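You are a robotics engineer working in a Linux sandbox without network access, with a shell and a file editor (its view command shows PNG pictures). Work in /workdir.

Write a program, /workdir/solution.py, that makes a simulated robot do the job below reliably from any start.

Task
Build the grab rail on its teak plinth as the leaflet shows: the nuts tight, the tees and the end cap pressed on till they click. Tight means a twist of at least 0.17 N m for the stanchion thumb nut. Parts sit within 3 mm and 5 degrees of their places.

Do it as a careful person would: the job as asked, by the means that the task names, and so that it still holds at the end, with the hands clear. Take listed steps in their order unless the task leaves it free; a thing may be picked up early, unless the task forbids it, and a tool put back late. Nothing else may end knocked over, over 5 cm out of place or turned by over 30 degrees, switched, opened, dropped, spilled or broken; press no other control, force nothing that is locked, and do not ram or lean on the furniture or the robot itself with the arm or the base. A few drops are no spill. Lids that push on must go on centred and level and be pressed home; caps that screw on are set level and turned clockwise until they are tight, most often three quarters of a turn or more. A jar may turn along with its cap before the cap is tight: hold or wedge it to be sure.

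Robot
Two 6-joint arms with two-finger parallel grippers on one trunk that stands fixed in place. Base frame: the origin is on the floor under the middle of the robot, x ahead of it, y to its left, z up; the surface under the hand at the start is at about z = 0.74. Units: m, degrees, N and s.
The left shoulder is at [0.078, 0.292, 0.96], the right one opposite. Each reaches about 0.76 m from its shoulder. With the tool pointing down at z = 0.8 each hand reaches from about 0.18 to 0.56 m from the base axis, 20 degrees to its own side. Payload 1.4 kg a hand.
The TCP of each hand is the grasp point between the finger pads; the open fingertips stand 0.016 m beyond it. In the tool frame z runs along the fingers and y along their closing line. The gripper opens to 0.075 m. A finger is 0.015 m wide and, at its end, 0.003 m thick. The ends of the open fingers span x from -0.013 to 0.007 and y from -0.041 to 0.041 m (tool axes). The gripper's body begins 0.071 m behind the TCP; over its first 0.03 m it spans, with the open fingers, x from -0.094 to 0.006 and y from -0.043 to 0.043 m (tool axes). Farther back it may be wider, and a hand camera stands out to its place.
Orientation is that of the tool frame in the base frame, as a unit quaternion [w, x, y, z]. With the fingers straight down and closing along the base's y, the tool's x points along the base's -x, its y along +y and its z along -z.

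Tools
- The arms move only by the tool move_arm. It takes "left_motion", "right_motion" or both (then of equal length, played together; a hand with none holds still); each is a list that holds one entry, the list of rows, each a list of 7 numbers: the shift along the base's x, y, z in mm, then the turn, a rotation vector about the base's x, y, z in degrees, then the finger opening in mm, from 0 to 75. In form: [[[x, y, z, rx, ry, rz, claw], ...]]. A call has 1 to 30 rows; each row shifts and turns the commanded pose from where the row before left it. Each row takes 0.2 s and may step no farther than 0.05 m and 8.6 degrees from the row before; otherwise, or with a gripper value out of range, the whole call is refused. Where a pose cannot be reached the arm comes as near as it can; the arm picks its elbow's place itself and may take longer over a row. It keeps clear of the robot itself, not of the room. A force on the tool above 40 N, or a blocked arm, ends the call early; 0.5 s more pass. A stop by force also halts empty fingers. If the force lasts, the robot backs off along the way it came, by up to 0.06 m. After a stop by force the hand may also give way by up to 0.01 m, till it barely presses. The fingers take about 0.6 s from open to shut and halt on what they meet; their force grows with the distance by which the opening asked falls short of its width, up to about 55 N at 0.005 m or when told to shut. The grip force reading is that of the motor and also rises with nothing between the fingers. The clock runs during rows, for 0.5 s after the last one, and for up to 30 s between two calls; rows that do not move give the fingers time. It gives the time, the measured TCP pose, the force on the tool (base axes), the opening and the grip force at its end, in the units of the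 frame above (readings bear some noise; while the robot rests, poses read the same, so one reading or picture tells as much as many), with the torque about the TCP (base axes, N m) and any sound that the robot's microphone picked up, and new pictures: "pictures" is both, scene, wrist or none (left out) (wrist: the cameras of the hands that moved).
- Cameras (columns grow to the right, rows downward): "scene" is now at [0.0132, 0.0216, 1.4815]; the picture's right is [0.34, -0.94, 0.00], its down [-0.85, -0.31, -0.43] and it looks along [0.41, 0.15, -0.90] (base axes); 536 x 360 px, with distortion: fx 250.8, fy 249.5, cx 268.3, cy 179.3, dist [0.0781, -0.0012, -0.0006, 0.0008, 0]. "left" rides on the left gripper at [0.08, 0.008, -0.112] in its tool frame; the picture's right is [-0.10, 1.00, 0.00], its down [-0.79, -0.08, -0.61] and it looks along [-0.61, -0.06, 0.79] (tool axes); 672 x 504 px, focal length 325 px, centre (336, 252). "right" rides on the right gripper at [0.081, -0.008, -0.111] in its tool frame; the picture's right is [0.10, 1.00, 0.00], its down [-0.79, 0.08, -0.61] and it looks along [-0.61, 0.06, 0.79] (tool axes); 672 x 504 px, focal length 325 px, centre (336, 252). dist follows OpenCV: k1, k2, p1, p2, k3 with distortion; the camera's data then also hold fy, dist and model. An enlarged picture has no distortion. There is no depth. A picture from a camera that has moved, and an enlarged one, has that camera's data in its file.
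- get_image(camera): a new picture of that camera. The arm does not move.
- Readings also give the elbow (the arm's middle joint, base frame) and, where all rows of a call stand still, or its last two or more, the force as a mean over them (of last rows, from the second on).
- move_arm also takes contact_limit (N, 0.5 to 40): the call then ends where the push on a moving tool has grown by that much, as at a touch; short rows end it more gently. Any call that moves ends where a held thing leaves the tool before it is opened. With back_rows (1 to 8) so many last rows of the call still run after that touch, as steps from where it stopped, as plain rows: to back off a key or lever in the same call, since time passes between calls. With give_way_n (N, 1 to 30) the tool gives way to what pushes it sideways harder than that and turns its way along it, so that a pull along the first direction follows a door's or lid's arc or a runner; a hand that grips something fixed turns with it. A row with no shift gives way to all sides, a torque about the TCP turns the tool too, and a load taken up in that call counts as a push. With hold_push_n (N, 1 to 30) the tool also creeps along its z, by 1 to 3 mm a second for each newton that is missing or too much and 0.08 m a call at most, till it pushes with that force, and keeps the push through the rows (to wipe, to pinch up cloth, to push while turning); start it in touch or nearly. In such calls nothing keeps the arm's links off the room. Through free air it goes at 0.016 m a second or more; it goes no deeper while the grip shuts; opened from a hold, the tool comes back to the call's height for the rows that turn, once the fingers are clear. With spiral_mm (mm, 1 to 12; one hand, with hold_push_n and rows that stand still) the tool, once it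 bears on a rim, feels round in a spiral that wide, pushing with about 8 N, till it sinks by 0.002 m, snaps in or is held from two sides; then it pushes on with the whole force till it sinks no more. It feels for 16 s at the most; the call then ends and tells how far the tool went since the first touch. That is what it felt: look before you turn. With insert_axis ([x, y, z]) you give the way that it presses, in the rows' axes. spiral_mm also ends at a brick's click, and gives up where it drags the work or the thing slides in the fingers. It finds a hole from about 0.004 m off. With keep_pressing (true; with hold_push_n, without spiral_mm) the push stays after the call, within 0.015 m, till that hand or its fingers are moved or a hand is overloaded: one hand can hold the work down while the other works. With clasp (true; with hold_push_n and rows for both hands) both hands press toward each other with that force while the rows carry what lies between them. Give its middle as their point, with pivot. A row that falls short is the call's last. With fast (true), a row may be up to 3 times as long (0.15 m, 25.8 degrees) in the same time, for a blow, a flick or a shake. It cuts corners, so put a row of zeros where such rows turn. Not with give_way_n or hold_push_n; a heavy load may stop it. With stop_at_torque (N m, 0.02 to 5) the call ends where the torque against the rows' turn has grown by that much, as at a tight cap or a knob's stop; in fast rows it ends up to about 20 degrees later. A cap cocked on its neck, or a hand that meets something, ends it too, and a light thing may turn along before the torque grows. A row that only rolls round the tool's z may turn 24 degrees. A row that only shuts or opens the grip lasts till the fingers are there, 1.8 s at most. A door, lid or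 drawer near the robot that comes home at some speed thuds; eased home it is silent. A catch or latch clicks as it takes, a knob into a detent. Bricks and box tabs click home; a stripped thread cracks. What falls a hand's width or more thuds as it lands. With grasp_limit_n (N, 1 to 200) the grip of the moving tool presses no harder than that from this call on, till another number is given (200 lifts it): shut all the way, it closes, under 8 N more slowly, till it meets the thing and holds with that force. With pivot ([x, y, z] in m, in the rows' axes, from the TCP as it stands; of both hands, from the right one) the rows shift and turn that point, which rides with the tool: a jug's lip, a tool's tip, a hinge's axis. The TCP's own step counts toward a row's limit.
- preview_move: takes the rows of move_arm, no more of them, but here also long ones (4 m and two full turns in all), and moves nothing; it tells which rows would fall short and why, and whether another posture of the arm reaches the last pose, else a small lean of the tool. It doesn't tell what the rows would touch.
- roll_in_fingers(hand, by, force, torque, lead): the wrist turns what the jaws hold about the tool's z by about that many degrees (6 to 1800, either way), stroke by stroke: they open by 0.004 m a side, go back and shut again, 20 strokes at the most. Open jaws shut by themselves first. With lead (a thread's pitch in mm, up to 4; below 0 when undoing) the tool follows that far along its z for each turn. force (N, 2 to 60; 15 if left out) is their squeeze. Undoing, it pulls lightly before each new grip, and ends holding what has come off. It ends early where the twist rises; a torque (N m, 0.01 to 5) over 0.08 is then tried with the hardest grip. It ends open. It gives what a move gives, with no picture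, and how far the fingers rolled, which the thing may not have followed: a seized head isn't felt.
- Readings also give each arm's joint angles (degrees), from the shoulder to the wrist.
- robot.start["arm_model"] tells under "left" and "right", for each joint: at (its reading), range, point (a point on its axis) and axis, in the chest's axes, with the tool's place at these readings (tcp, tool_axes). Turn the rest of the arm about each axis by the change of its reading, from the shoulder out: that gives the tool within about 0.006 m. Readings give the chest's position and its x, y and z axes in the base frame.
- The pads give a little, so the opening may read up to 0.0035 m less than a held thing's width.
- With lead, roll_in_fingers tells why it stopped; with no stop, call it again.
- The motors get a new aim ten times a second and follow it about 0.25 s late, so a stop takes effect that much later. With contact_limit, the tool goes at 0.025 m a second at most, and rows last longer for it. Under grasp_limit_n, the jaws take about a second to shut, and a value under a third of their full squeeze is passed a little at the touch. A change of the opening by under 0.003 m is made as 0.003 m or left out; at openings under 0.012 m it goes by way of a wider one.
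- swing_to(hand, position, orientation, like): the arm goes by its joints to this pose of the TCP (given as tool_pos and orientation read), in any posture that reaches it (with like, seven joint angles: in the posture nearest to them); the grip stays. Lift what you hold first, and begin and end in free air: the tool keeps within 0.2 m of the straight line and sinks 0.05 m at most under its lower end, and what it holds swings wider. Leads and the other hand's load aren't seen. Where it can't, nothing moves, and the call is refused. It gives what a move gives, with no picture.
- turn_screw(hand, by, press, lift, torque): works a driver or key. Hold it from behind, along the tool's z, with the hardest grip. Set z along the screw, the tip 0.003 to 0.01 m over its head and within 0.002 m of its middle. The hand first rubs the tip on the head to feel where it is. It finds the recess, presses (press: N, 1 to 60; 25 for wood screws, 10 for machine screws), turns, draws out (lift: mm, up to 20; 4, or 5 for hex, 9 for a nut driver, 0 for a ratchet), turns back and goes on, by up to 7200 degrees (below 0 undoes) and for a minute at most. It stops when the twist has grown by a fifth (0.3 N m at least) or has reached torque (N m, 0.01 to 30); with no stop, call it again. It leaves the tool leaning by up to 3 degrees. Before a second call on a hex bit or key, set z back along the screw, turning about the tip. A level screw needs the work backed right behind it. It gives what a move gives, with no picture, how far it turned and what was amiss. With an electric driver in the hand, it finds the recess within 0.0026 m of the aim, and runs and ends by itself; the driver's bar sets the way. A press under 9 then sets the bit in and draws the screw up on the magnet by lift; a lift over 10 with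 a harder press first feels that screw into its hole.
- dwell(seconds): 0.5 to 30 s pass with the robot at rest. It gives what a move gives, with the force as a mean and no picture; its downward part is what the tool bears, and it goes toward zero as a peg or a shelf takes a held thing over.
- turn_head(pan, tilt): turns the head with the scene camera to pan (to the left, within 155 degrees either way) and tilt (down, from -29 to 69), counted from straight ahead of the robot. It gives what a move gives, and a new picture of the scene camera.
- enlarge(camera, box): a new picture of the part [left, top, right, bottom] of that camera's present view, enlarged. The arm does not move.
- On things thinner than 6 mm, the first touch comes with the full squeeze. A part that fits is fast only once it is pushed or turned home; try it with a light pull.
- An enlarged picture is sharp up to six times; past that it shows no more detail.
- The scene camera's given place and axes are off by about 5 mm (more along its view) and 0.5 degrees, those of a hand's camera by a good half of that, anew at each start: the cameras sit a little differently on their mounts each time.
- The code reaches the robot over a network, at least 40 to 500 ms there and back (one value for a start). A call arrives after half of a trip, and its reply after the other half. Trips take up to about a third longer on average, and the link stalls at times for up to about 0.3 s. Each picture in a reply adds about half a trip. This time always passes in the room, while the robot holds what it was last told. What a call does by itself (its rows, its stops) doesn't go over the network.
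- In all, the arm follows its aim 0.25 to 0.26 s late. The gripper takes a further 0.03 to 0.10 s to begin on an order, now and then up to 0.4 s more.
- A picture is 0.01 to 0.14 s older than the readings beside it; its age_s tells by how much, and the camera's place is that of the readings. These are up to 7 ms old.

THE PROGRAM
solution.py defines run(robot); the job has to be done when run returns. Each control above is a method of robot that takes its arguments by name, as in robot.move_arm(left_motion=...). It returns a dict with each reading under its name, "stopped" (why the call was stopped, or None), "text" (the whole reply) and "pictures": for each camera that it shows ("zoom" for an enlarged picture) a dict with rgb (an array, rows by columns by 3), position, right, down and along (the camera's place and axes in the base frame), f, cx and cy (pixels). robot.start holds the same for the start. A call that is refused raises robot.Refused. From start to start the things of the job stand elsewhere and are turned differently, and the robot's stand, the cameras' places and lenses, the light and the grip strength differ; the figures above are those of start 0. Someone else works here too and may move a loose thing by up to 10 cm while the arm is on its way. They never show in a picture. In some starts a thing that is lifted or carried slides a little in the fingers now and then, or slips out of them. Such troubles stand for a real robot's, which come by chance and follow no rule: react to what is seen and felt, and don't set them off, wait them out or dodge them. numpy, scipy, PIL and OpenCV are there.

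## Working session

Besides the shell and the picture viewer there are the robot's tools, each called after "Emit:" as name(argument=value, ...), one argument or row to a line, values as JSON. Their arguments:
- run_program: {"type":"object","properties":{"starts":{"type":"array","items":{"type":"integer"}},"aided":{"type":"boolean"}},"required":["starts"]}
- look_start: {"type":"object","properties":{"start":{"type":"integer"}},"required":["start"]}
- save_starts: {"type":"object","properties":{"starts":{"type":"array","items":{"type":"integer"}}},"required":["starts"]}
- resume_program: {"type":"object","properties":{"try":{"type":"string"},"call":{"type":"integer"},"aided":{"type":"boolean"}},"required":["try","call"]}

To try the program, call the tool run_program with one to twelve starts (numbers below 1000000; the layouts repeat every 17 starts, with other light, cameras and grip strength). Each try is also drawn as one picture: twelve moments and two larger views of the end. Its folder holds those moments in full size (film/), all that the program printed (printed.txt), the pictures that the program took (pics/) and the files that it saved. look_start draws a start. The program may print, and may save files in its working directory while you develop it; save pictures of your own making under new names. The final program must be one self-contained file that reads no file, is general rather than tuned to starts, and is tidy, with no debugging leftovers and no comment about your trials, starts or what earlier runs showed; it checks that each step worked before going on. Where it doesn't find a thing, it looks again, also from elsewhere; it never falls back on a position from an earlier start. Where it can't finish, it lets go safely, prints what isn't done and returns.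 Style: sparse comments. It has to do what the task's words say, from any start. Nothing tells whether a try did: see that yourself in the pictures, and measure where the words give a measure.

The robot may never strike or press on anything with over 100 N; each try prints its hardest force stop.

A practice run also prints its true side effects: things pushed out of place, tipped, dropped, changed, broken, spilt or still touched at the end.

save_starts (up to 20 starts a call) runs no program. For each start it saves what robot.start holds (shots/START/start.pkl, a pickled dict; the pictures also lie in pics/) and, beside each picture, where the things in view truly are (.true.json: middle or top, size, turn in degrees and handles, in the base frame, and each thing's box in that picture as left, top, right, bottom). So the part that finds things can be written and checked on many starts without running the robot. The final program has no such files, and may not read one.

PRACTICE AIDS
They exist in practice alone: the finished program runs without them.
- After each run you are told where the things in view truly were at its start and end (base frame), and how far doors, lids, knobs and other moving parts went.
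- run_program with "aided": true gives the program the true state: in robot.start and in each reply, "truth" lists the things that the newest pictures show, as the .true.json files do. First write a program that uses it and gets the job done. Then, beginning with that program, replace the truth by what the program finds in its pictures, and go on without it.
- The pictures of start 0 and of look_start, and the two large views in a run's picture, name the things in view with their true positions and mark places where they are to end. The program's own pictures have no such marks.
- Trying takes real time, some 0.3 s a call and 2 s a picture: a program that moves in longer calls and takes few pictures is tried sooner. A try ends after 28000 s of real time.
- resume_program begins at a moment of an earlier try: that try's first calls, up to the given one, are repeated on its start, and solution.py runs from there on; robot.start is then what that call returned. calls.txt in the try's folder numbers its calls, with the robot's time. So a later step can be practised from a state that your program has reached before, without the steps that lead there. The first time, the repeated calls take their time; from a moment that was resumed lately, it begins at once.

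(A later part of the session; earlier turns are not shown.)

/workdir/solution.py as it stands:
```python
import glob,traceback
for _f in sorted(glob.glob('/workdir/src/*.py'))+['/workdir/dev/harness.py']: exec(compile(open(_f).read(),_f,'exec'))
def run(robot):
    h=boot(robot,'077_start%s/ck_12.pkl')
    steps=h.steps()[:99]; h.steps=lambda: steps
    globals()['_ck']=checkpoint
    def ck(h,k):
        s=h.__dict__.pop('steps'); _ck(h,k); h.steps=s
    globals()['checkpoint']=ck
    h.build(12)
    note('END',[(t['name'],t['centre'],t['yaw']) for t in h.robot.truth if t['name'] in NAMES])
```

```bash
cd /workdir && cp bak/solution_075.py solution.py; awk '/CHECKPOINT 12/{f=1} /CHECKPOINT 13/{f=0} f' runs/077_start214/all.txt | grep -v "   fit\|   part\|survey\|ringed" | cut -c1-170 | head -120
```

```text
[506 1086s] CHECKPOINT 12 506
[507 1100s]    travel right None [-0.3 -0.3 -0.5  0.4 -0.6 -0.1] [  0. -55. 138.   8.  90.   0.]
[508 1105s]    travel left None [ 0.1 -0.5  0.7 -0.3 -0.2 -0. ] [ 8.3 49.4 63.  51.1 81.5 97.6]
[509 1105s]    ways grip [0.91]
[510 1118s]    travel left None [-0.   0.5  0.1  0.3  0.2 -0.1] [ 7.7 48.1 67.5 46.9 76.8 99.5]
[511 1118s]    ways grip [0.89]
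[512 1121s]    run 1 [-1.  -0.3  1.8] [-1. 26.  9. 26. 14.  6.]
[513 1121s]    ways grip [0.96]
[514 1124s]    run 2 [-0.2  0.8 -0.1] [  9.  12.  26. -19.   1.  -3.]
[515 1126s] pick grip [-0.3 -1.7 -0.6] [-5.5  1.2  0.6] [ 10.4  60.3  65.8  35.9  77.7 102.3]
[518 1133s]    travel left grip [ 0.2 -0.2  0.3  0.1  0.4  0.1] [ 41.7  64.9  54.1  40.9  79.  109.7]
[519 1135s]    run 1 [-0.5  1.3 -1.2] [ 12.  10. -49. -30.  16.  10.]
[523 1146s]    travel left None [-0.  -0.1  0.6 -0.4  0.3  0.1] [ 23.1  60.7  39.7  74.3  90.  -66.5]
[524 1146s]    ways tube [0.79]
[525 1151s]    run 1 [-0.5  0.3 -0.2] [ -5.  15. -35. -19. -18.   0.]
[526 1151s]    ways tube [0.85]
[527 1155s]    run 2 [-2.9  1.2 -9.7] [   4. -101.  -33.  -31.    9.   -1.]
[528 1156s] pick tube [ 2.5 -2.2  7.7] [1.6 0.1 1.3] [ 23.2  65.2  49.4  59.5  90.3 -65. ]
[529 1159s]    run 3 [ 2.1 -0.5  3.6] [ 4. 23. 42. 14.  1. -6.]
[529 1159s] pick again [ 2.1 -0.5  3.6] [ 1.6 -0.5  1.6]
[530 1161s]    run 4 [ 2.1 -1.4  5.6] [ 1. 22. 95. 71. 21. -0.]
[530 1161s] pick again [ 2.1 -1.4  5.6] [0.9 0.3 1.5]
[530 1161s] TROUBLE thread_tube Failed the fingers do not get round the tube @ thread_tube>start_tube>bring>fetch>pick 
[534 1170s]    travel left None [ 0.6 -0.3 -0.1  0.7 -0.1  0.1] [  0. -55. 138.   8.  90.   0.]
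[542 1184s]    travel left None [ 0.2 -0.5  0.6 -0.4  0.2  0.1] [ 27.8  47.9  65.4  54.9  99.1 -61.9]
[543 1184s]    ways tube [0.59]
[544 1189s]    run 1 [-1.7  0.7 -1.3] [ -2.  29. -82. -46.  11. -14.]
[545 1189s]    ways tube [0.71]
[546 1193s]    run 2 [ 1.8 -0.3  3.2] [ -3.  24.  30.   5. -10.  17.]
[547 1195s] pick tube [-1.   3.1 -2.1] [-4.9  2.3  0.6] [ 26.1  57.8  68.3  42.5  99.5 -61.6]
[548 1198s]    run 3 [ 0.   1.6 -2.4] [-18. -31.   4. -10.   3. -14.]
[548 1198s] pick again [ 0.   1.6 -2.4] [-1.1  0.4 -0.1]
[551 1204s]    travel left tube [-0.2 -0.1 -0.6 -0.5 -0.1 -0. ] [ -12.2   26.9  101.2   56.5   97.5 -103. ]
[552 1208s]    travel right None [ 0.2 -0.5  0.5  0.1  0.   0.3] [ 59.6  55.1  43.   45.7 101.7  17.7]
[555 1212s]    travel right None [ 0.   0.3  0.2  0.2  0.  -0. ] [ 51.3  47.8  46.6  50.7  71.1 -20.3]
[558 1216s]    travel right None [-0.1 -0.4  0.3  0.3 -0.1  0.1] [ 59.6  55.1  43.   45.7 101.7  17.7]
[561 1220s]    run 1 [ 2.4 -0.7  1.1] [ -6. -14.  24.  19. -29.   3.]
[563 1220s] line_up 0 [ 2.3 15.1  0.1  2.3 15.1 -0.1] [0.3 0.6 0. ]
[564 1223s]    run 2 [-0.3 -0.4  0.1] [-11.   4.   3. -10.  12.  -7.]
[566 1223s] line_up 1 [-0.4 14.1 -0.4 -0.4 14.1 -0.3] [-0.1 -0.1  0.1]
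[567 1229s]    travel right None [ 0.1 -0.2 -0.7  0.8  0.1 -0.2] [  0. -55. 138.   8.  90.   0.]
[568 1231s] shove 382 382.2 [-0.2  0.1  0.6  0.4  0.  -0.1] [ 4.9  0.9 -2.6] [1.7 2.  2.2]
[569 1232s] shove 367 366.8 [ 1.2 -0.1  0.2 -0.1 -0.  -0.1] [ 2.7  0.1 -2.8] [-0.3  1.7  2.3]
[570 1234s] shove 362 363.0 [0.6 1.  0.2 0.  0.  0. ] [ 4.2  0.5 -3.2] [1.  1.6 2.5]
[571 1235s] shove 352 352.5 [0.7 0.5 0.2 0.2 0.  0. ] [ 3.9  0.3 -2.8] [1.9 1.9 2.8]
[572 1240s]    travel right None [-0.2 -0.4  0.7 -0.3  0.1  0.1] [ 22.7  35.5  86.9  48.8  78.5 -40.1]
[573 1240s]    ways grip [0.75]
[574 1241s]    travel right None [-0.1 -0.4  0.6 -0.4  0.1 -0.3] [ 22.9  39.2  80.8  55.5  81.4 -43.5]
[575 1241s]    ways grip [0.75]
[576 1245s]    run 1 [-0.3 -1.8 -0.9] [ 15.  15. -51. -37.  -5.  40.]
[577 1245s]    ways grip [0.88]
[578 1248s]    run 2 [1.3 0.2 2.1] [13. 14. 29. 19. 17. -6.]
[579 1250s] pick grip [-1.2  0.5  0.2] [-0.2 -1.4  1.8] [ 24.6  50.2  83.8  41.3  81.8 -41.6]
[582 1256s]    travel right grip [ 0.3  0.4 -0.6  0.8 -0.4  0.3] [ 59.1  50.   54.3  53.2 108.5 -35.3]
[583 1256s]    TRUTH right grip rel [ 0.4  0.2 -1.7] plinth [-8.8 11.5  4.1] yaw 96
[584 1260s]    run 1 [-1.1 -1.3 -1.2] [ 10.  18. -38.  13.  51.  -3.]
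[585 1260s]    TRUTH right grip rel [-0.1  0.  -0.7] plinth [-10.   11.9   3.7] yaw 96
[585 1260s] line_up 0 [ 1.  -2.2 38.2  0.8 -2.1 37. ] [-0.5 -0.5  0.1]
[586 1263s]    run 2 [0.3 0.  0.3] [  7. -23.  55.  42.  15.   4.]
[587 1263s]    TRUTH right grip rel [-0.4  0.  -0.6] plinth [-10.8  11.8   3.6] yaw 96
[587 1263s] line_up 1 [ 1.5 -0.1 38.   1.6 -0.1 37.4] [-0.2 -0.2 -0. ]
[589 1266s]    TRUTH right grip rel [-0.3  0.3  0.3] plinth [-10.6  12.2   2.8] yaw 96
[590 1268s]    run 3 [-0.9 -2.4 -3.4] [ -0. -26. -21.  26. -10.   9.]
[592 1269s]    TRUTH right grip rel [-0.1 -1.2 -0.3] plinth [-10.1  12.    3.1] yaw 96
[592 1269s] grip (0, 0, 0) [ 0.2 -2.6 -6.  -0.2 -2.6 -2.2] [ 0.6  0.2 -0.3]
[593 1272s]    run 4 [-0.3 -0.1 -2.2] [-14. -44.  26.  12. -43. -10.]
[595 1273s]    TRUTH right grip rel [ 0.2 -0.5 -0.4] plinth [-10.6  12.1   3.1] yaw 96
[595 1273s] grip (0, 0, 0) [ 1.8 -0.2 -2.6  0.9 -0.2 -1.6] [ 1.   0.9 -0.7]
[596 1276s]    run 5 [-0.5 -0.  -3.8] [ -5. -41.  -5. -19.   3.  19.]
[598 1277s]    TRUTH right grip rel [-0.5  0.3 -0.3] plinth [-10.4  12.2   3.1] yaw 96
[598 1277s] grip (0, 0, 0) [ 0.5 -0.1 -4.8  0.8 -0.1 -3.2] [ 0.7  0.4 -0.2]
[599 1280s]    run 6 [-0.7 -1.3 -4.4] [ -2. -29. -40. -24.  -3.  12.]
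[601 1281s]    TRUTH right grip rel [ 0.1 -2.5 -1.3] plinth [-10.2  11.9   2.9] yaw 96
[601 1281s] grip (0, 0, 0) [ 1.6 -1.5 -6.6  0.8 -1.5 -3.5] [ 0.5  0.  -0.1]
[602 1284s]    run 7 [ 0.4  0.1 -3.3] [ 10. -46.  22.  -5.  28.   7.]
[604 1285s]    TRUTH right grip rel [ 0.9 -2.9 -2.7] plinth [-10.6  11.9   3. ] yaw 96
[604 1285s] grip (0, 0, 0) [ 2.1 -0.4 -4.9  1.7 -0.4 -3.9] [ 0.1  0.1 -1.9]
[604 1285s] TROUBLE hold_grip Failed the grip does not go between the tees @ hold_grip>steady_grip 
[606 1291s]    travel right grip [ 0.2 -0.8  0.2  0.9  0.2  0.1] [  0. -55. 138.   8.  90.   0.]
[615 1308s]    travel right grip [-0.2  0.   0.2  0.1 -0.2 -0.1] [ 25.1  49.1  80.3  47.7  83.5 -42.5]
[616 1312s] REPLY move_arm stopped in row 11 (right hand): the force on the tool changed by as much as was asked; the commanded pose now lies on the row's line, as far al
[620 1319s]    travel right None [-0.1 -0.8 -0.4  1.   0.2  0.1] [  0. -55. 138.   8.  90.   0.]
[628 1335s]    travel right None [-0.1  0.  -0.5  0.5 -0.2 -0.3] [ 22.8  36.4  85.4  53.4  81.8 -41.2]
[629 1335s]    ways grip [0.88]
[630 1337s]    travel right None [ 0.2 -0.2 -0.2  0.5 -0.2 -0.1] [ 23.   39.3  80.6  55.5  81.5 -43.9]
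[631 1337s]    ways grip [0.86]
[632 1341s]    run 1 [-0.4 -0.4  0.8] [  4.  16. -10.   6.  -1. -14.]
[633 1341s]    ways grip [0.87]
[634 1344s] pick grip [-2.3 -0.5 -1.6] [-3.2 -2.6  2.8] [ 24.7  50.3  84.   41.3  82.1 -42.2]
[635 1346s]    run 2 [-0.2  0.1 -0.8] [-13.   7. -35. -47. -24.  11.]
[635 1346s] pick again [-0.2  0.1 -0.8] [-0.7 -2.2  0.7]
[638 1352s]    travel right grip [ 0.2 -0.1  0.6  0.  -0.2 -0. ] [ 59.1  49.5  55.2  52.4 109.  -35.5]
[639 1352s]    TRUTH right grip rel [ 0.7 -0.3 -2.1] plinth [-10.2  11.9   3.2] yaw 97
[640 1355s]    run 1 [-0.  -1.4 -1.1] [ 11.  11. -37.  -6.  15.  -5.]
[641 1355s]    TRUTH right grip rel [ 0.2 -0.2 -0.5] plinth [-11.1  12.1   3.2] yaw 95
[641 1355s] line_up 0 [ 1.3 -2.1 38.4  0.9 -2.1 37.2] [-0.4 -0.2  0.1]
[642 1359s]    run 2 [ 0.   0.3 -0.2] [ 5.  2. -2. -7. 25. 22.]
[643 1359s]    TRUTH right grip rel [-0.1 -0.  -0.7] plinth [-11.1  12.3   3. ] yaw 96
[643 1359s] line_up 1 [ 0.6  0.2 38.   1.2  0.2 37.3] [-0.2 -0.2 -0.2]
[645 1362s]    TRUTH right grip rel [-0.7 -0.4  0.2] plinth [-11.3  12.2   2.2] yaw 96
[646 1365s]    run 3 [-0.9 -0.1 -2.1] [-11. -44.  42.  41. -10. -11.]
[648 1366s]    TRUTH right grip rel [-0.3  0.3  0.7] plinth [-9.5 11.3  2.8] yaw 95
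[648 1366s] grip (0, 0, 0) [-0.1  0.2 -2.3 -0.3  0.2 -1.7] [ 0.9  0.2 -0.2]
[649 1368s]    run 4 [-1.6 -2.  -5. ] [  2. -20. -56.  -9.  31.  19.]
[651 1369s]    TRUTH right grip rel [-0.1 -0.5 -0.6] plinth [-10.5  12.2   2.6] yaw 96
[651 1369s] grip (0, 0, 0) [ 1.2 -2.7 -6.8  0.9 -2.7 -3.8] [ 0.  -0.2 -0.4]
[652 1372s]    run 5 [-0.1 -1.1 -2.9] [  8. -21. -16.  -9.  14.  -7.]
[654 1373s]    TRUTH right grip rel [ 0.2 -1.8 -1.2] plinth [-10.9  12.2   2.6] yaw 96
[654 1373s] grip (0, 0, 0) [ 1.9 -1.9 -5.1  0.6 -1.9 -2.9] [ 0.8  3.5 -0.7]
[655 1376s]    run 6 [0.2 0.2 0.8] [ 1. -2. 24. 22.  5. 21.]
[657 1377s]    TRUTH right grip rel [ 0.  -0.3 -1.8] plinth [-10.3  11.8   2.5] yaw 96
[657 1377s] grip (0, 0, 0) [1.  0.2 0.  0.9 0.2 1. ] [-0.1  1.2  0.4]
[658 1379s] shove 340 339.6 [ 0.  -0.  -0.9 -0.1 -0.  -0.2] [-1.9  1.3 -3.5] [1.8 2.9 0.1]
[659 1380s] shove 329 333.3 [0.6 4.7 0.9 0.9 0.  0.1] [-4.6  1.7 -4.2] [1.4 2.3 0.6]
[660 1382s] shove 318 328.7 [-1.  10.9  2.7  2.   0.   0.4] [-1.4  3.8 -2.1] [0.7 1.2 1.1]
[661 1384s] shove 311 316.3 [ 0.6  5.6  2.4  2.   0.  -0.2] [-3.6  1.5 -3.5] [1.4 2.4 0.9]
[662 1384s]    TRUTH right grip rel [ 0.4 -0.7 -2.3] plinth [-10.5  11.8   2.5] yaw 96
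[662 1384s] grip (0, 0, 0) [ 2.4 -1.8 -0.7  2.1 -1.8  0.7] [1.4 2.4 0.9]
[663 1386s] shove 317 318.4 [-0.1  1.8  0.9  1.1  0.   0.1] [-4.6 -0.4 -4.4] [0.7 3.4 1.6]
[665 1388s] retake [1.  6.6 1.8] [-0.4  0.5 -0.8] [-0.2 -0.9 -0.4] 163.90552710729202
```

```bash
cd /workdir; ls; ls bak | tail -30; cmp solution.py bak/solution_075.py && echo same; wc -l solution.py; diff -r src bak/src_16 | head -120
```

```text
bak
dev
mont.py
pics
runs
shots
solution.py
src
start0
worlds
solution_075.py
solution_dev.py
src_0
src_1
src_10
src_11
src_12
src_13
src_14
src_15
src_16
src_2
src_3
src_4
src_5
src_6
src_7
src_8
src_9
same
2575 solution.py
diff -r src/k_rail.py bak/src_16/k_rail.py
172a173,174
>         if place <= TUBE_HOME + 4:
>             self.play({self.left: self.left.q[None]})
174d175
<         self.regain_step(self.left)
215,217d215
<                 if place < TUBE_BEARS_GRIP:
<                     # A hard push may leave the commanded pose elsewhere than the rows have led it.
<                     self.regain_step(self.left)
270d267
<         self.regain_step(self.left)
```

```bash
cd /workdir; cp -r src bak/src_17; wc -l src/*; cat src/k_rail.py; cat dev/res.sh
```

```text
    86 src/a_math.py
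   128 src/b_shapes.py
   206 src/c_vision.py
   270 src/d_arm.py
   241 src/e_world.py
   277 src/f_sight.py
   239 src/f_survey.py
   332 src/g_hands.py
   278 src/h_work.py
   181 src/j_job.py
   354 src/k_rail.py
    44 src/m_run.py
  2636 total


# The tube's place is given by the y (mm) of its head's shoulder on the plinth.
TUBE_LENGTH, TUBE_HOME, CAP_HOME, CAP_DEPTH = 260, 120, -123, 17
TUBE_AT_TEE, TUBE_IN_GRIP, TUBE_BEARS_GRIP, TUBE_AT_LAST_TEE, TUBE_THROUGH = (y + TUBE_LENGTH for y in (120, 60, -45, -80, -100))
GRIP_ENDS = box((0,), (-76, 76), (0,))
GRIP_SEARCH = [(0, 0), (0, 3.5), (0, -3.5), (3.5, 2), (-3.5, 2), (3.5, -2), (-3.5, -2), (0, 7), (0, -7)]


def on_rail(y):
    return shift(0, y * MM, RAIL_HEIGHT * MM)


class Rail(Stanchions):
    def tube_place(self):
        self.world.settle()
        return (inv(self.world.plinth.pose) @ self.world.one('tube').pose)[1, 3] / MM

    def in_line(self, arm, y):
        """The seat, in line with the tees and at that place, that is nearest to how a hand holds the tube or the grip."""
        R = (inv(self.world.plinth.pose) @ arm.tool() @ arm.load.grip)[:3, :3]
        return on_rail(y) @ pose(R=rot(np.cross(R[:, 1], EY) * np.sign(R[1, 1])) @ R)

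    def tube_tool(self, y):
        """The pose of the left tool that holds the tube in the tees at that place."""
        return moved(self.tool_for(self.left, self.in_line(self.left, y)), self.left.drift)

    def face_tee(self, slant):
        """Turns the right hand's camera on the left tee, looking about so many degrees from above."""
        world, eye, views = self.world, self.right, []
        for swing, pitch, y, distance in itertools.product(range(0, 81, 20), range(-30, 41, 10), (130, 90), (0.19, 0.23, 0.27)):
            R = turn(EZ, swing) @ pointing(EY, pitch)
            sight = R[:3, :3] @ eye.mount[:3, :3] @ (0, -0.35, 0.94)
            cost = abs(math.degrees(math.atan2(sight[0], -sight[2])) - slant) / 10 + 3 * abs(sight[1]) + 15 * distance + (130 - y) / 50
            views.append((cost, (world.plinth.pose @ on_rail(y))[:3, 3], pose(R=world.plinth.pose[:3, :3]) @ R, 0.37, distance))
        eye.claw, obstacles = 75, world.obstacles(eye)
        ahead = world.arm_shapes(self.left, self.left.solve(self.tube_tool(TUBE_AT_TEE + 10)), self.left.width)
        if not (self.take_view(eye, views, obstacles + ahead) or self.take_view(eye, views, obstacles)):
            raise Failed('no place from which to watch the tube')

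    def watch_tube(self, arm):
        self.check_load(arm)
        view = self.look(self.right)
        if not self.sight.plinth(self.right, view, learn=False):
            raise Missing('the plinth is not where it was')
        close = self.look(self.right, (self.world.plinth.pose @ on_rail(140))[:3, 3], 58 * MM)
        close.pose = view.pose
        if not self.sight.watched(arm, close):
            raise Missing('the tube is not in the fingers as it should be')

    def start_tube(self):
        """Puts the tube's tip into the left tee, while the right hand watches."""
        arm, seat = self.bring('tube', turns(on_rail(TUBE_AT_TEE), EY, range(-40, 41, 10)), EY, 28, (35, 42), [self.left])
        arm.drift = np.zeros(6)
        for _ in range(4):
            for slant in (55, 0, 55):
                self.face_tee(slant)
                self.watch_tube(arm)
            self.line_up(arm, seat, EY, 14, box((0,), (-TUBE_LENGTH, 40 - TUBE_LENGTH), (0,)), self.watch_tube)
            self.park(self.right)
            self.shove(TUBE_AT_TEE + 2)
            if self.shove(TUBE_AT_TEE - 13) > TUBE_AT_TEE - 7:
                self.wiggle(arm, self.tube_tool(TUBE_AT_TEE - 4), EY, 5 * MM)
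            if self.shove(TUBE_AT_TEE - 18) < TUBE_AT_TEE - 9:
                return self.shove(TUBE_AT_TEE - 28)
            self.glide(arm, self.tube_tool(TUBE_AT_TEE + 22), 5)
        raise Failed('the tube does not go into the left tee')

    def shove(self, y):
        """Pushes the tube on toward that place; gives the place that it got to."""
        self.advance(self.left, self.tube_tool(y))
        note('shove', '%.0f %.1f' % (y, self.tube_place()), gap(self.tube_tool(y), self.left.tool()) / UNITS, self.left.force, self.right.force)
        return self.tube_place()

    def bring_grip(self, take=True):
        seats = [seat for end in turns(on_rail(0), EZ, (0, 180)) for seat in turns(end, EY, range(-40, 41, 10))]
        return self.bring('grip', seats, EZ, 55, (33, 50), [self.right], take)

    def hold_grip(self):
        """Holds the leather grip between the tees."""
        arm, seat = self.bring_grip()
        self.measure(arm)
        self.line_up(arm, seat, EZ, 37, GRIP_ENDS, within=1.5 * MM)
        self.advance(arm, self.tool_for(arm, seat, (0, 0, 6)))
        self.measure(arm)
        self.steady_grip(0, 0)

    def grip_error(self, offset=(0, 0, 0)):
        """How far (mm) the ends of the grip in the right hand are off the line of the tees, shifted by an offset."""
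        arm, before = self.right, self.right.load.grip
        self.measure(arm)
        # The tees hide its ends, so it does not show how far along it lies.
        arm.load.grip = arm.load.grip @ shift(y=(inv(arm.load.grip) @ before)[1, 3])
        self.world.settle()
        error = (apply(inv(self.world.plinth.pose) @ arm.load.pose, GRIP_ENDS) - apply(self.in_line(arm, 0), GRIP_ENDS)) / MM - offset
        note('grip', offset, error.ravel(), arm.force)
        return np.abs(error[:, ::2]).max()

    def steady_grip(self, x, z):
        """Holds the grip so many mm off the line of the tees, with the joints eased so that they do not creep on."""
        arm, seat = self.right, self.in_line(self.right, 0)
        for attempt in range(5):
            self.run_up(arm, self.tool_for(arm, seat, (x, 0, z)), -EZ, True)
            self.play({arm: arm.q[None]})
            if self.grip_error((x, 0, z)) < 1 + attempt ** 2 / 5:
                return
        raise Failed('the grip does not go between the tees')

    def enter_grip(self):
        """Pushes the tube's tip into the grip; where it meets the rim, the grip is held a little elsewhere."""
        for x, z in GRIP_SEARCH[1:] + GRIP_SEARCH[:1]:
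            if self.feed(TUBE_IN_GRIP, tries=1):
                if self.grip_error() < 11:
                    return
                self.shove(TUBE_AT_TEE - 28)
            else:
                self.shove(self.tube_place() + 10)
            self.steady_grip(x, z)
        raise Failed('the tube does not go into the grip')

    def stroke_end(self, tool, width, start):
        """How far the tube can be pushed from a place by a tool that has that pose in the tube's frame."""
        arm, world, tube = self.left, self.world, self.world.all('tube')
        places = np.r_[np.arange(start, TUBE_HOME, -8), TUBE_HOME]
        q = arm.solve(np.array([world.plinth.pose @ on_rail(y) @ tool for y in places]))
        good = arm.room(q) > 3
        for rows, alone in ((places > TUBE_THROUGH - 10, False), (places <= TUBE_THROUGH - 10, True)):
            if (rows & good).any():
                good[rows & good] = world.clearance(arm, q[rows & good], width, world.obstacles(arm, tube, alone), most=8 * MM) > 2.5 * MM
        return places[max(0, np.argmin(np.r_[good, False]) - 1)]

    def retake_tube(self):
        """Pinches the tube, which lies in the tees, where it can be pushed farthest; by its head if that gets it home."""
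        arm, world, tube = self.left, self.world, self.world.one('tube')
        place, obstacles, options = self.tube_place(), world.obstacles(arm, [tube]), []
        for (y, width), side, pitch, roll in itertools.product(((9, 29), (12, 29), (-22, 22), (-45, 22), (-70, 22)), SIDES,
                                                               range(-45, 46, 15), range(-30, 31, 15)):
            tool = shift(y=y * MM) @ turn(EY, roll) @ turn(EZ, side * 90) @ pointing(EY, pitch) @ shift(MM, 0, (-3 if y < 10 else -8) * MM)
            options.append(Grasp(tool, width, abs(pitch) / 30 + abs(roll) / 20 + (9 - y) / 5 * (y < 9) + (y > 9)))
        best, farthest = None, place - 15 if place > TUBE_HOME + 15 else math.inf
        for grasp in sorted(options, key=lambda grasp: grasp.cost):
            T = tube.pose @ grasp.tool
            q = arm.solve(np.array([world.plinth.pose @ on_rail(place) @ grasp.tool, T, drawn_back(T, 45 * MM)]))
            if arm.room(q).min() > 4 and world.clearance(arm, q, grasp.opening, obstacles, most=8 * MM).min() > 3 * MM:
                end = self.stroke_end(grasp.tool, grasp.width, place)
                if end < farthest - 10 or end == TUBE_HOME:
                    best, farthest = grasp, end
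                if end == TUBE_HOME:
                    break
        if not best:
            raise Failed('no way to push the tube on')
        note('retake', best.tool[:3, 3] / MM, best.tool[:3, 2], best.tool[:3, 0], farthest)
        arm.claw = best.opening
        self.travel(arm, arm.solve(drawn_back(tube.pose @ best.tool, 45 * MM)))
        self.sight.plinth(arm, self.look(arm))
        if not self.sight.in_tees(self.look(arm, tube.pose[:3, 3], 50 * MM), tube):
            raise Missing('the tube is not where it was')
        T = tube.pose @ best.tool
        self.run_up(arm, drawn_back(T, 25 * MM), T[:3, 2])
        self.run_up(arm, drawn_back(T, 25 * MM), T[:3, 2], again=True)
        self.advance(arm, T)
        self.close_on(arm, tube, best)
        arm.lag, arm.drift, arm.busy = np.zeros(6), np.zeros(6), True
        self.balance_tube()
        if place > TUBE_AT_LAST_TEE:
            self.shove(self.shove(self.tube_place()))
        return farthest

    def leave_tube(self):
        """Lets go of the tube. While most of it is outside, it tips in the left tee; once home, it is pushed to the last."""
        tube, place = self.left.load, self.tube_place()
        self.shove(place if place > TUBE_HOME + 4 else TUBE_HOME - 9)
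        self.release(self.left, 14)
        self.regain_step(self.left)
        self.left.busy = False
        tube.seat = on_rail(100) @ turn(EX, -np.interp(place, (235, 275, 320), (0, 1.5, 4.5))) @ shift(y=(place - 100) * MM)
        self.withdraw(self.left)

    def balance_tube(self):
        """Has the left hand bear so much that the tube does not tip in the left tee."""
        arm, place = self.left, self.tube_place()
        moment = arm.load.kind.weight * (place - 212) - 45 * (self.right.load is None)
        arm.weight = moment / (place + inv(arm.load.grip)[1, 3] / MM - 100) if place > TUBE_AT_LAST_TEE - 10 else 0.0
        arm.weight_at = np.zeros(3)

    def give_way(self, y):
        """Moves the line of the push to where the tees have drawn the hand, for a tube that is held askew jams."""
        arm, aim, way = self.left, self.tube_tool(y), self.world.plinth.pose[:3, 1]
        J = arm.jacobian(arm.q, aim[:3, 3])
        error, bend = gap(aim, arm.tool()), J @ (J[:3].T @ way / STIFFNESS)
        error -= bend * (error[:3] @ way) / (bend[:3] @ way)
        most = np.array([6, 0, 6, 2, 0, 2]) * UNITS
        arm.drift = np.clip(arm.drift + 0.7 * error, -most, most)

    def free_grip(self):
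        if self.right.load:
            self.right.busy = False
            self.let_go(self.right, on_rail(0))
            self.park(self.right)

    def feed(self, goal, tries=7):
        """Pushes the tube on in short steps, waggling it where it snags; False if it does not get there."""
        snags, aim = [], self.tube_place()
        while (place := self.tube_place()) > goal + 3:
            hard = aim < place - 9
            aim = max(aim - 11, place - 18, goal - max(0, place - aim))
            self.balance_tube()
            reached = self.shove(aim)
            if reached < TUBE_IN_GRIP + 4 and abs(reached - TUBE_AT_LAST_TEE) > 9:
                self.give_way(aim)
            if hard and reached > place - 2:
                snags, aim = [snag for snag in snags if snag < place + 12] + [place], place - 4
                if len(snags) == tries:
                    return False
                if place < TUBE_BEARS_GRIP:
                    # A hard push may leave the commanded pose elsewhere than the rows have led it.
                    self.regain_step(self.left)
                self.shove(place + 2)
                if place < TUBE_BEARS_GRIP:
                    self.free_grip()
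                    self.balance_tube()
                if self.right.load and len(snags) % 2:
                    self.wiggle(self.right, self.tool_for(self.right, self.in_line(self.right, 0)), EY, 3 * MM)
                else:
                    tee = self.world.plinth.pose @ on_rail(100)
                    self.wiggle(self.left, self.tube_tool(place), tee[:3, 1], (2.5 + 0.6 * len(snags)) * DEG, tee[:3, 3], 2.5 + len(snags) / 2)
        return True

    def thread_tube(self):
        """Pushes the tube through the left tee, the grip and the right tee, till its head is home."""
        left, right = self.arms
        if self.world.one('tube').seat is None:
            self.bring_grip(take=False)
            self.start_tube()
            left.busy = True
            try:
                self.attempt(self.hold_grip, tries=3)
                self.enter_grip()
            except Exception:
                left.busy = False
                if self.holds(left):
                    self.regain_step(left)
                    self.glide(left, self.tube_tool(TUBE_AT_TEE + 5), 5)
                raise
            right.busy = True
        while True:
            if left.load:
                tool = inv(self.world.plinth.pose @ on_rail(self.tube_place())) @ self.tube_tool(self.tube_place())
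                end = self.stroke_end(tool, left.width, self.tube_place())
            else:
                end = self.retake_tube()
            through = self.feed(max(end, TUBE_THROUGH))
            if through and end <= TUBE_THROUGH:
                self.free_grip()
                through = self.feed(max(end, TUBE_HOME + 8))
            if not through:
                raise Failed('the tube does not go through')
            if end == TUBE_HOME:
                return self.seat_tube()
            self.leave_tube()

    def seat_tube(self):
        """Pushes on till the head stops at the left tee, and takes that for its place."""
        for y in (TUBE_HOME - 4, TUBE_HOME - 14):
            self.shove(y)
        error = self.tube_place() - TUBE_HOME
        if abs(error) > 8:
            raise Failed('the tube does not go home')
        self.left.load.grip = self.left.load.grip @ shift(y=-error * MM)
        self.regain_step(self.left)
        self.shove(TUBE_HOME - 4)

    def back_tube(self):
        """Has the left hand hold the tube's head against the left tee."""
        if not self.left.load:
            self.park(self.right)
            self.retake_tube()
            self.seat_tube()

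    def set_cap(self):
        """Presses the cap on while the left hand backs the tube's head."""
        arm, seat = self.right, on_rail(CAP_HOME) @ turn(EX, 90)
        bring = functools.partial(self.bring, 'cap', turns(seat, EZ, range(0, 360, 10)), -EY, CAP_DEPTH + 20, (62, 62), [arm])
        if self.is_home('cap', seat):
            return
        cap = self.adopt('cap', seat, (0, 4, 8, 12), -EY)
        if not cap and not self.left.load:
            bring(take=False)
        self.back_tube()
        if cap:
            self.pinch_seated(cap, [arm], EY)
        else:
            seat = bring()[1]
            self.enter(arm, seat, -EY, CAP_DEPTH, 6, np.zeros((1, 3)))
        force = 48 if cap else 42
        self.press_home(arm, seat, -EY, force, [(self.left, (self.tube_tool(TUBE_HOME), -(force + 2) * self.world.plinth.pose[:3, 1]))])

    def inspect(self):
        """A close view of the rail from the head, placed by the plinth."""
        self.park(self.right)
        region = apply(self.world.plinth.pose, box((-80, 80), (-160, 160), (0, 130)))
        view = scene_views(self.robot, 5, [region])[1][0]
        if not self.sight.plinth(None, view, learn=False):
            raise Missing('the plinth is not where it was')
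        return view

    def centre_grip(self):
        """Slides the grip along the tube to the middle between the tees."""
        arm = self.right
        self.back_tube()
        self.seat_tube()
        for tries in range(6):
            offset = self.sight.grip_offset(self.inspect())
            if offset is None:
                raise Missing('the grip is not to be seen between the tees')
            if abs(offset) < 0.7 + 0.15 * tries:
                return
            self.pinch_seated(self.world.one('grip'), [arm], -np.sign(offset) * EY)
            way = -np.sign(offset) * self.world.plinth.pose[:3, 1]
            goal = shift(*(abs(offset) * MM * way)) @ arm.tool()
            try:
                for _ in range(4):
                    self.advance(arm, goal, 1)
                    note('nudge', gap(arm.tool(), goal)[:3] / MM, arm.force)
                    if gap(arm.tool(), goal)[:3] @ way < 0.4 * MM:
                        break
            finally:
                self.let_go(arm, on_rail(0))
        raise Failed('the grip does not stay in the middle')

    def finish(self):
        """Centres the grip, takes both hands away and looks at the result."""
        self.centre_grip()
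        self.leave_tube()
        self.park(self.left)
        view, tube = self.inspect(), self.world.one('tube')
        tube.seat = on_rail(TUBE_HOME)
        offset, cap = self.sight.grip_offset(view), self.sight.seated(view, self.world.one('cap'), box((0,), (0, 3, -3), (0,)) / MM)
        note('RESULT', offset, cap is not None and cap[:3, 3] / MM)
        if offset is None or abs(offset) > 1.4:
            raise Failed('the grip has slid off the middle')
        if cap is None or not -4.5 < cap[1, 3] / MM - CAP_HOME < 2:
            raise Failed('the tube and its cap are not home')

    def recover(self):
        left = self.left
        if left.busy and not self.holds(left):
            self.world.one('tube').seat = on_rail(self.tube_place()) if self.tube_place() < TUBE_IN_GRIP + 8 else None
            left.busy = False
        if left.busy and self.tube_place() < TUBE_IN_GRIP + 8:
            if not left.in_step:
                self.regain_step(left)
            self.leave_tube()
        super().recover()
#!/bin/bash
# dev/res.sh RUNPREFIX K [LAST]  : solution.py resumes from checkpoint K, does steps K+1..LAST
cat > /workdir/solution.py <<EOT
import glob,traceback
for _f in sorted(glob.glob('/workdir/src/*.py'))+['/workdir/dev/harness.py']: exec(compile(open(_f).read(),_f,'exec'))
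def run(robot):
    h=boot(robot,'$1_start%s/ck_$2.pkl')
    steps=h.steps()[:${3:-99}]; h.steps=lambda: steps
    globals()['_ck']=checkpoint
    def ck(h,k):
        s=h.__dict__.pop('steps'); _ck(h,k); h.steps=s
    globals()['checkpoint']=ck
    h.build($2)
    note('END',[(t['name'],t['centre'],t['yaw']) for t in h.robot.truth if t['name'] in NAMES])
EOT
grep -h "CHECKPOINT $2 " /workdir/runs/$1_start*/notes.txt /dev/null -H | sed 's|/workdir/runs/||'
```

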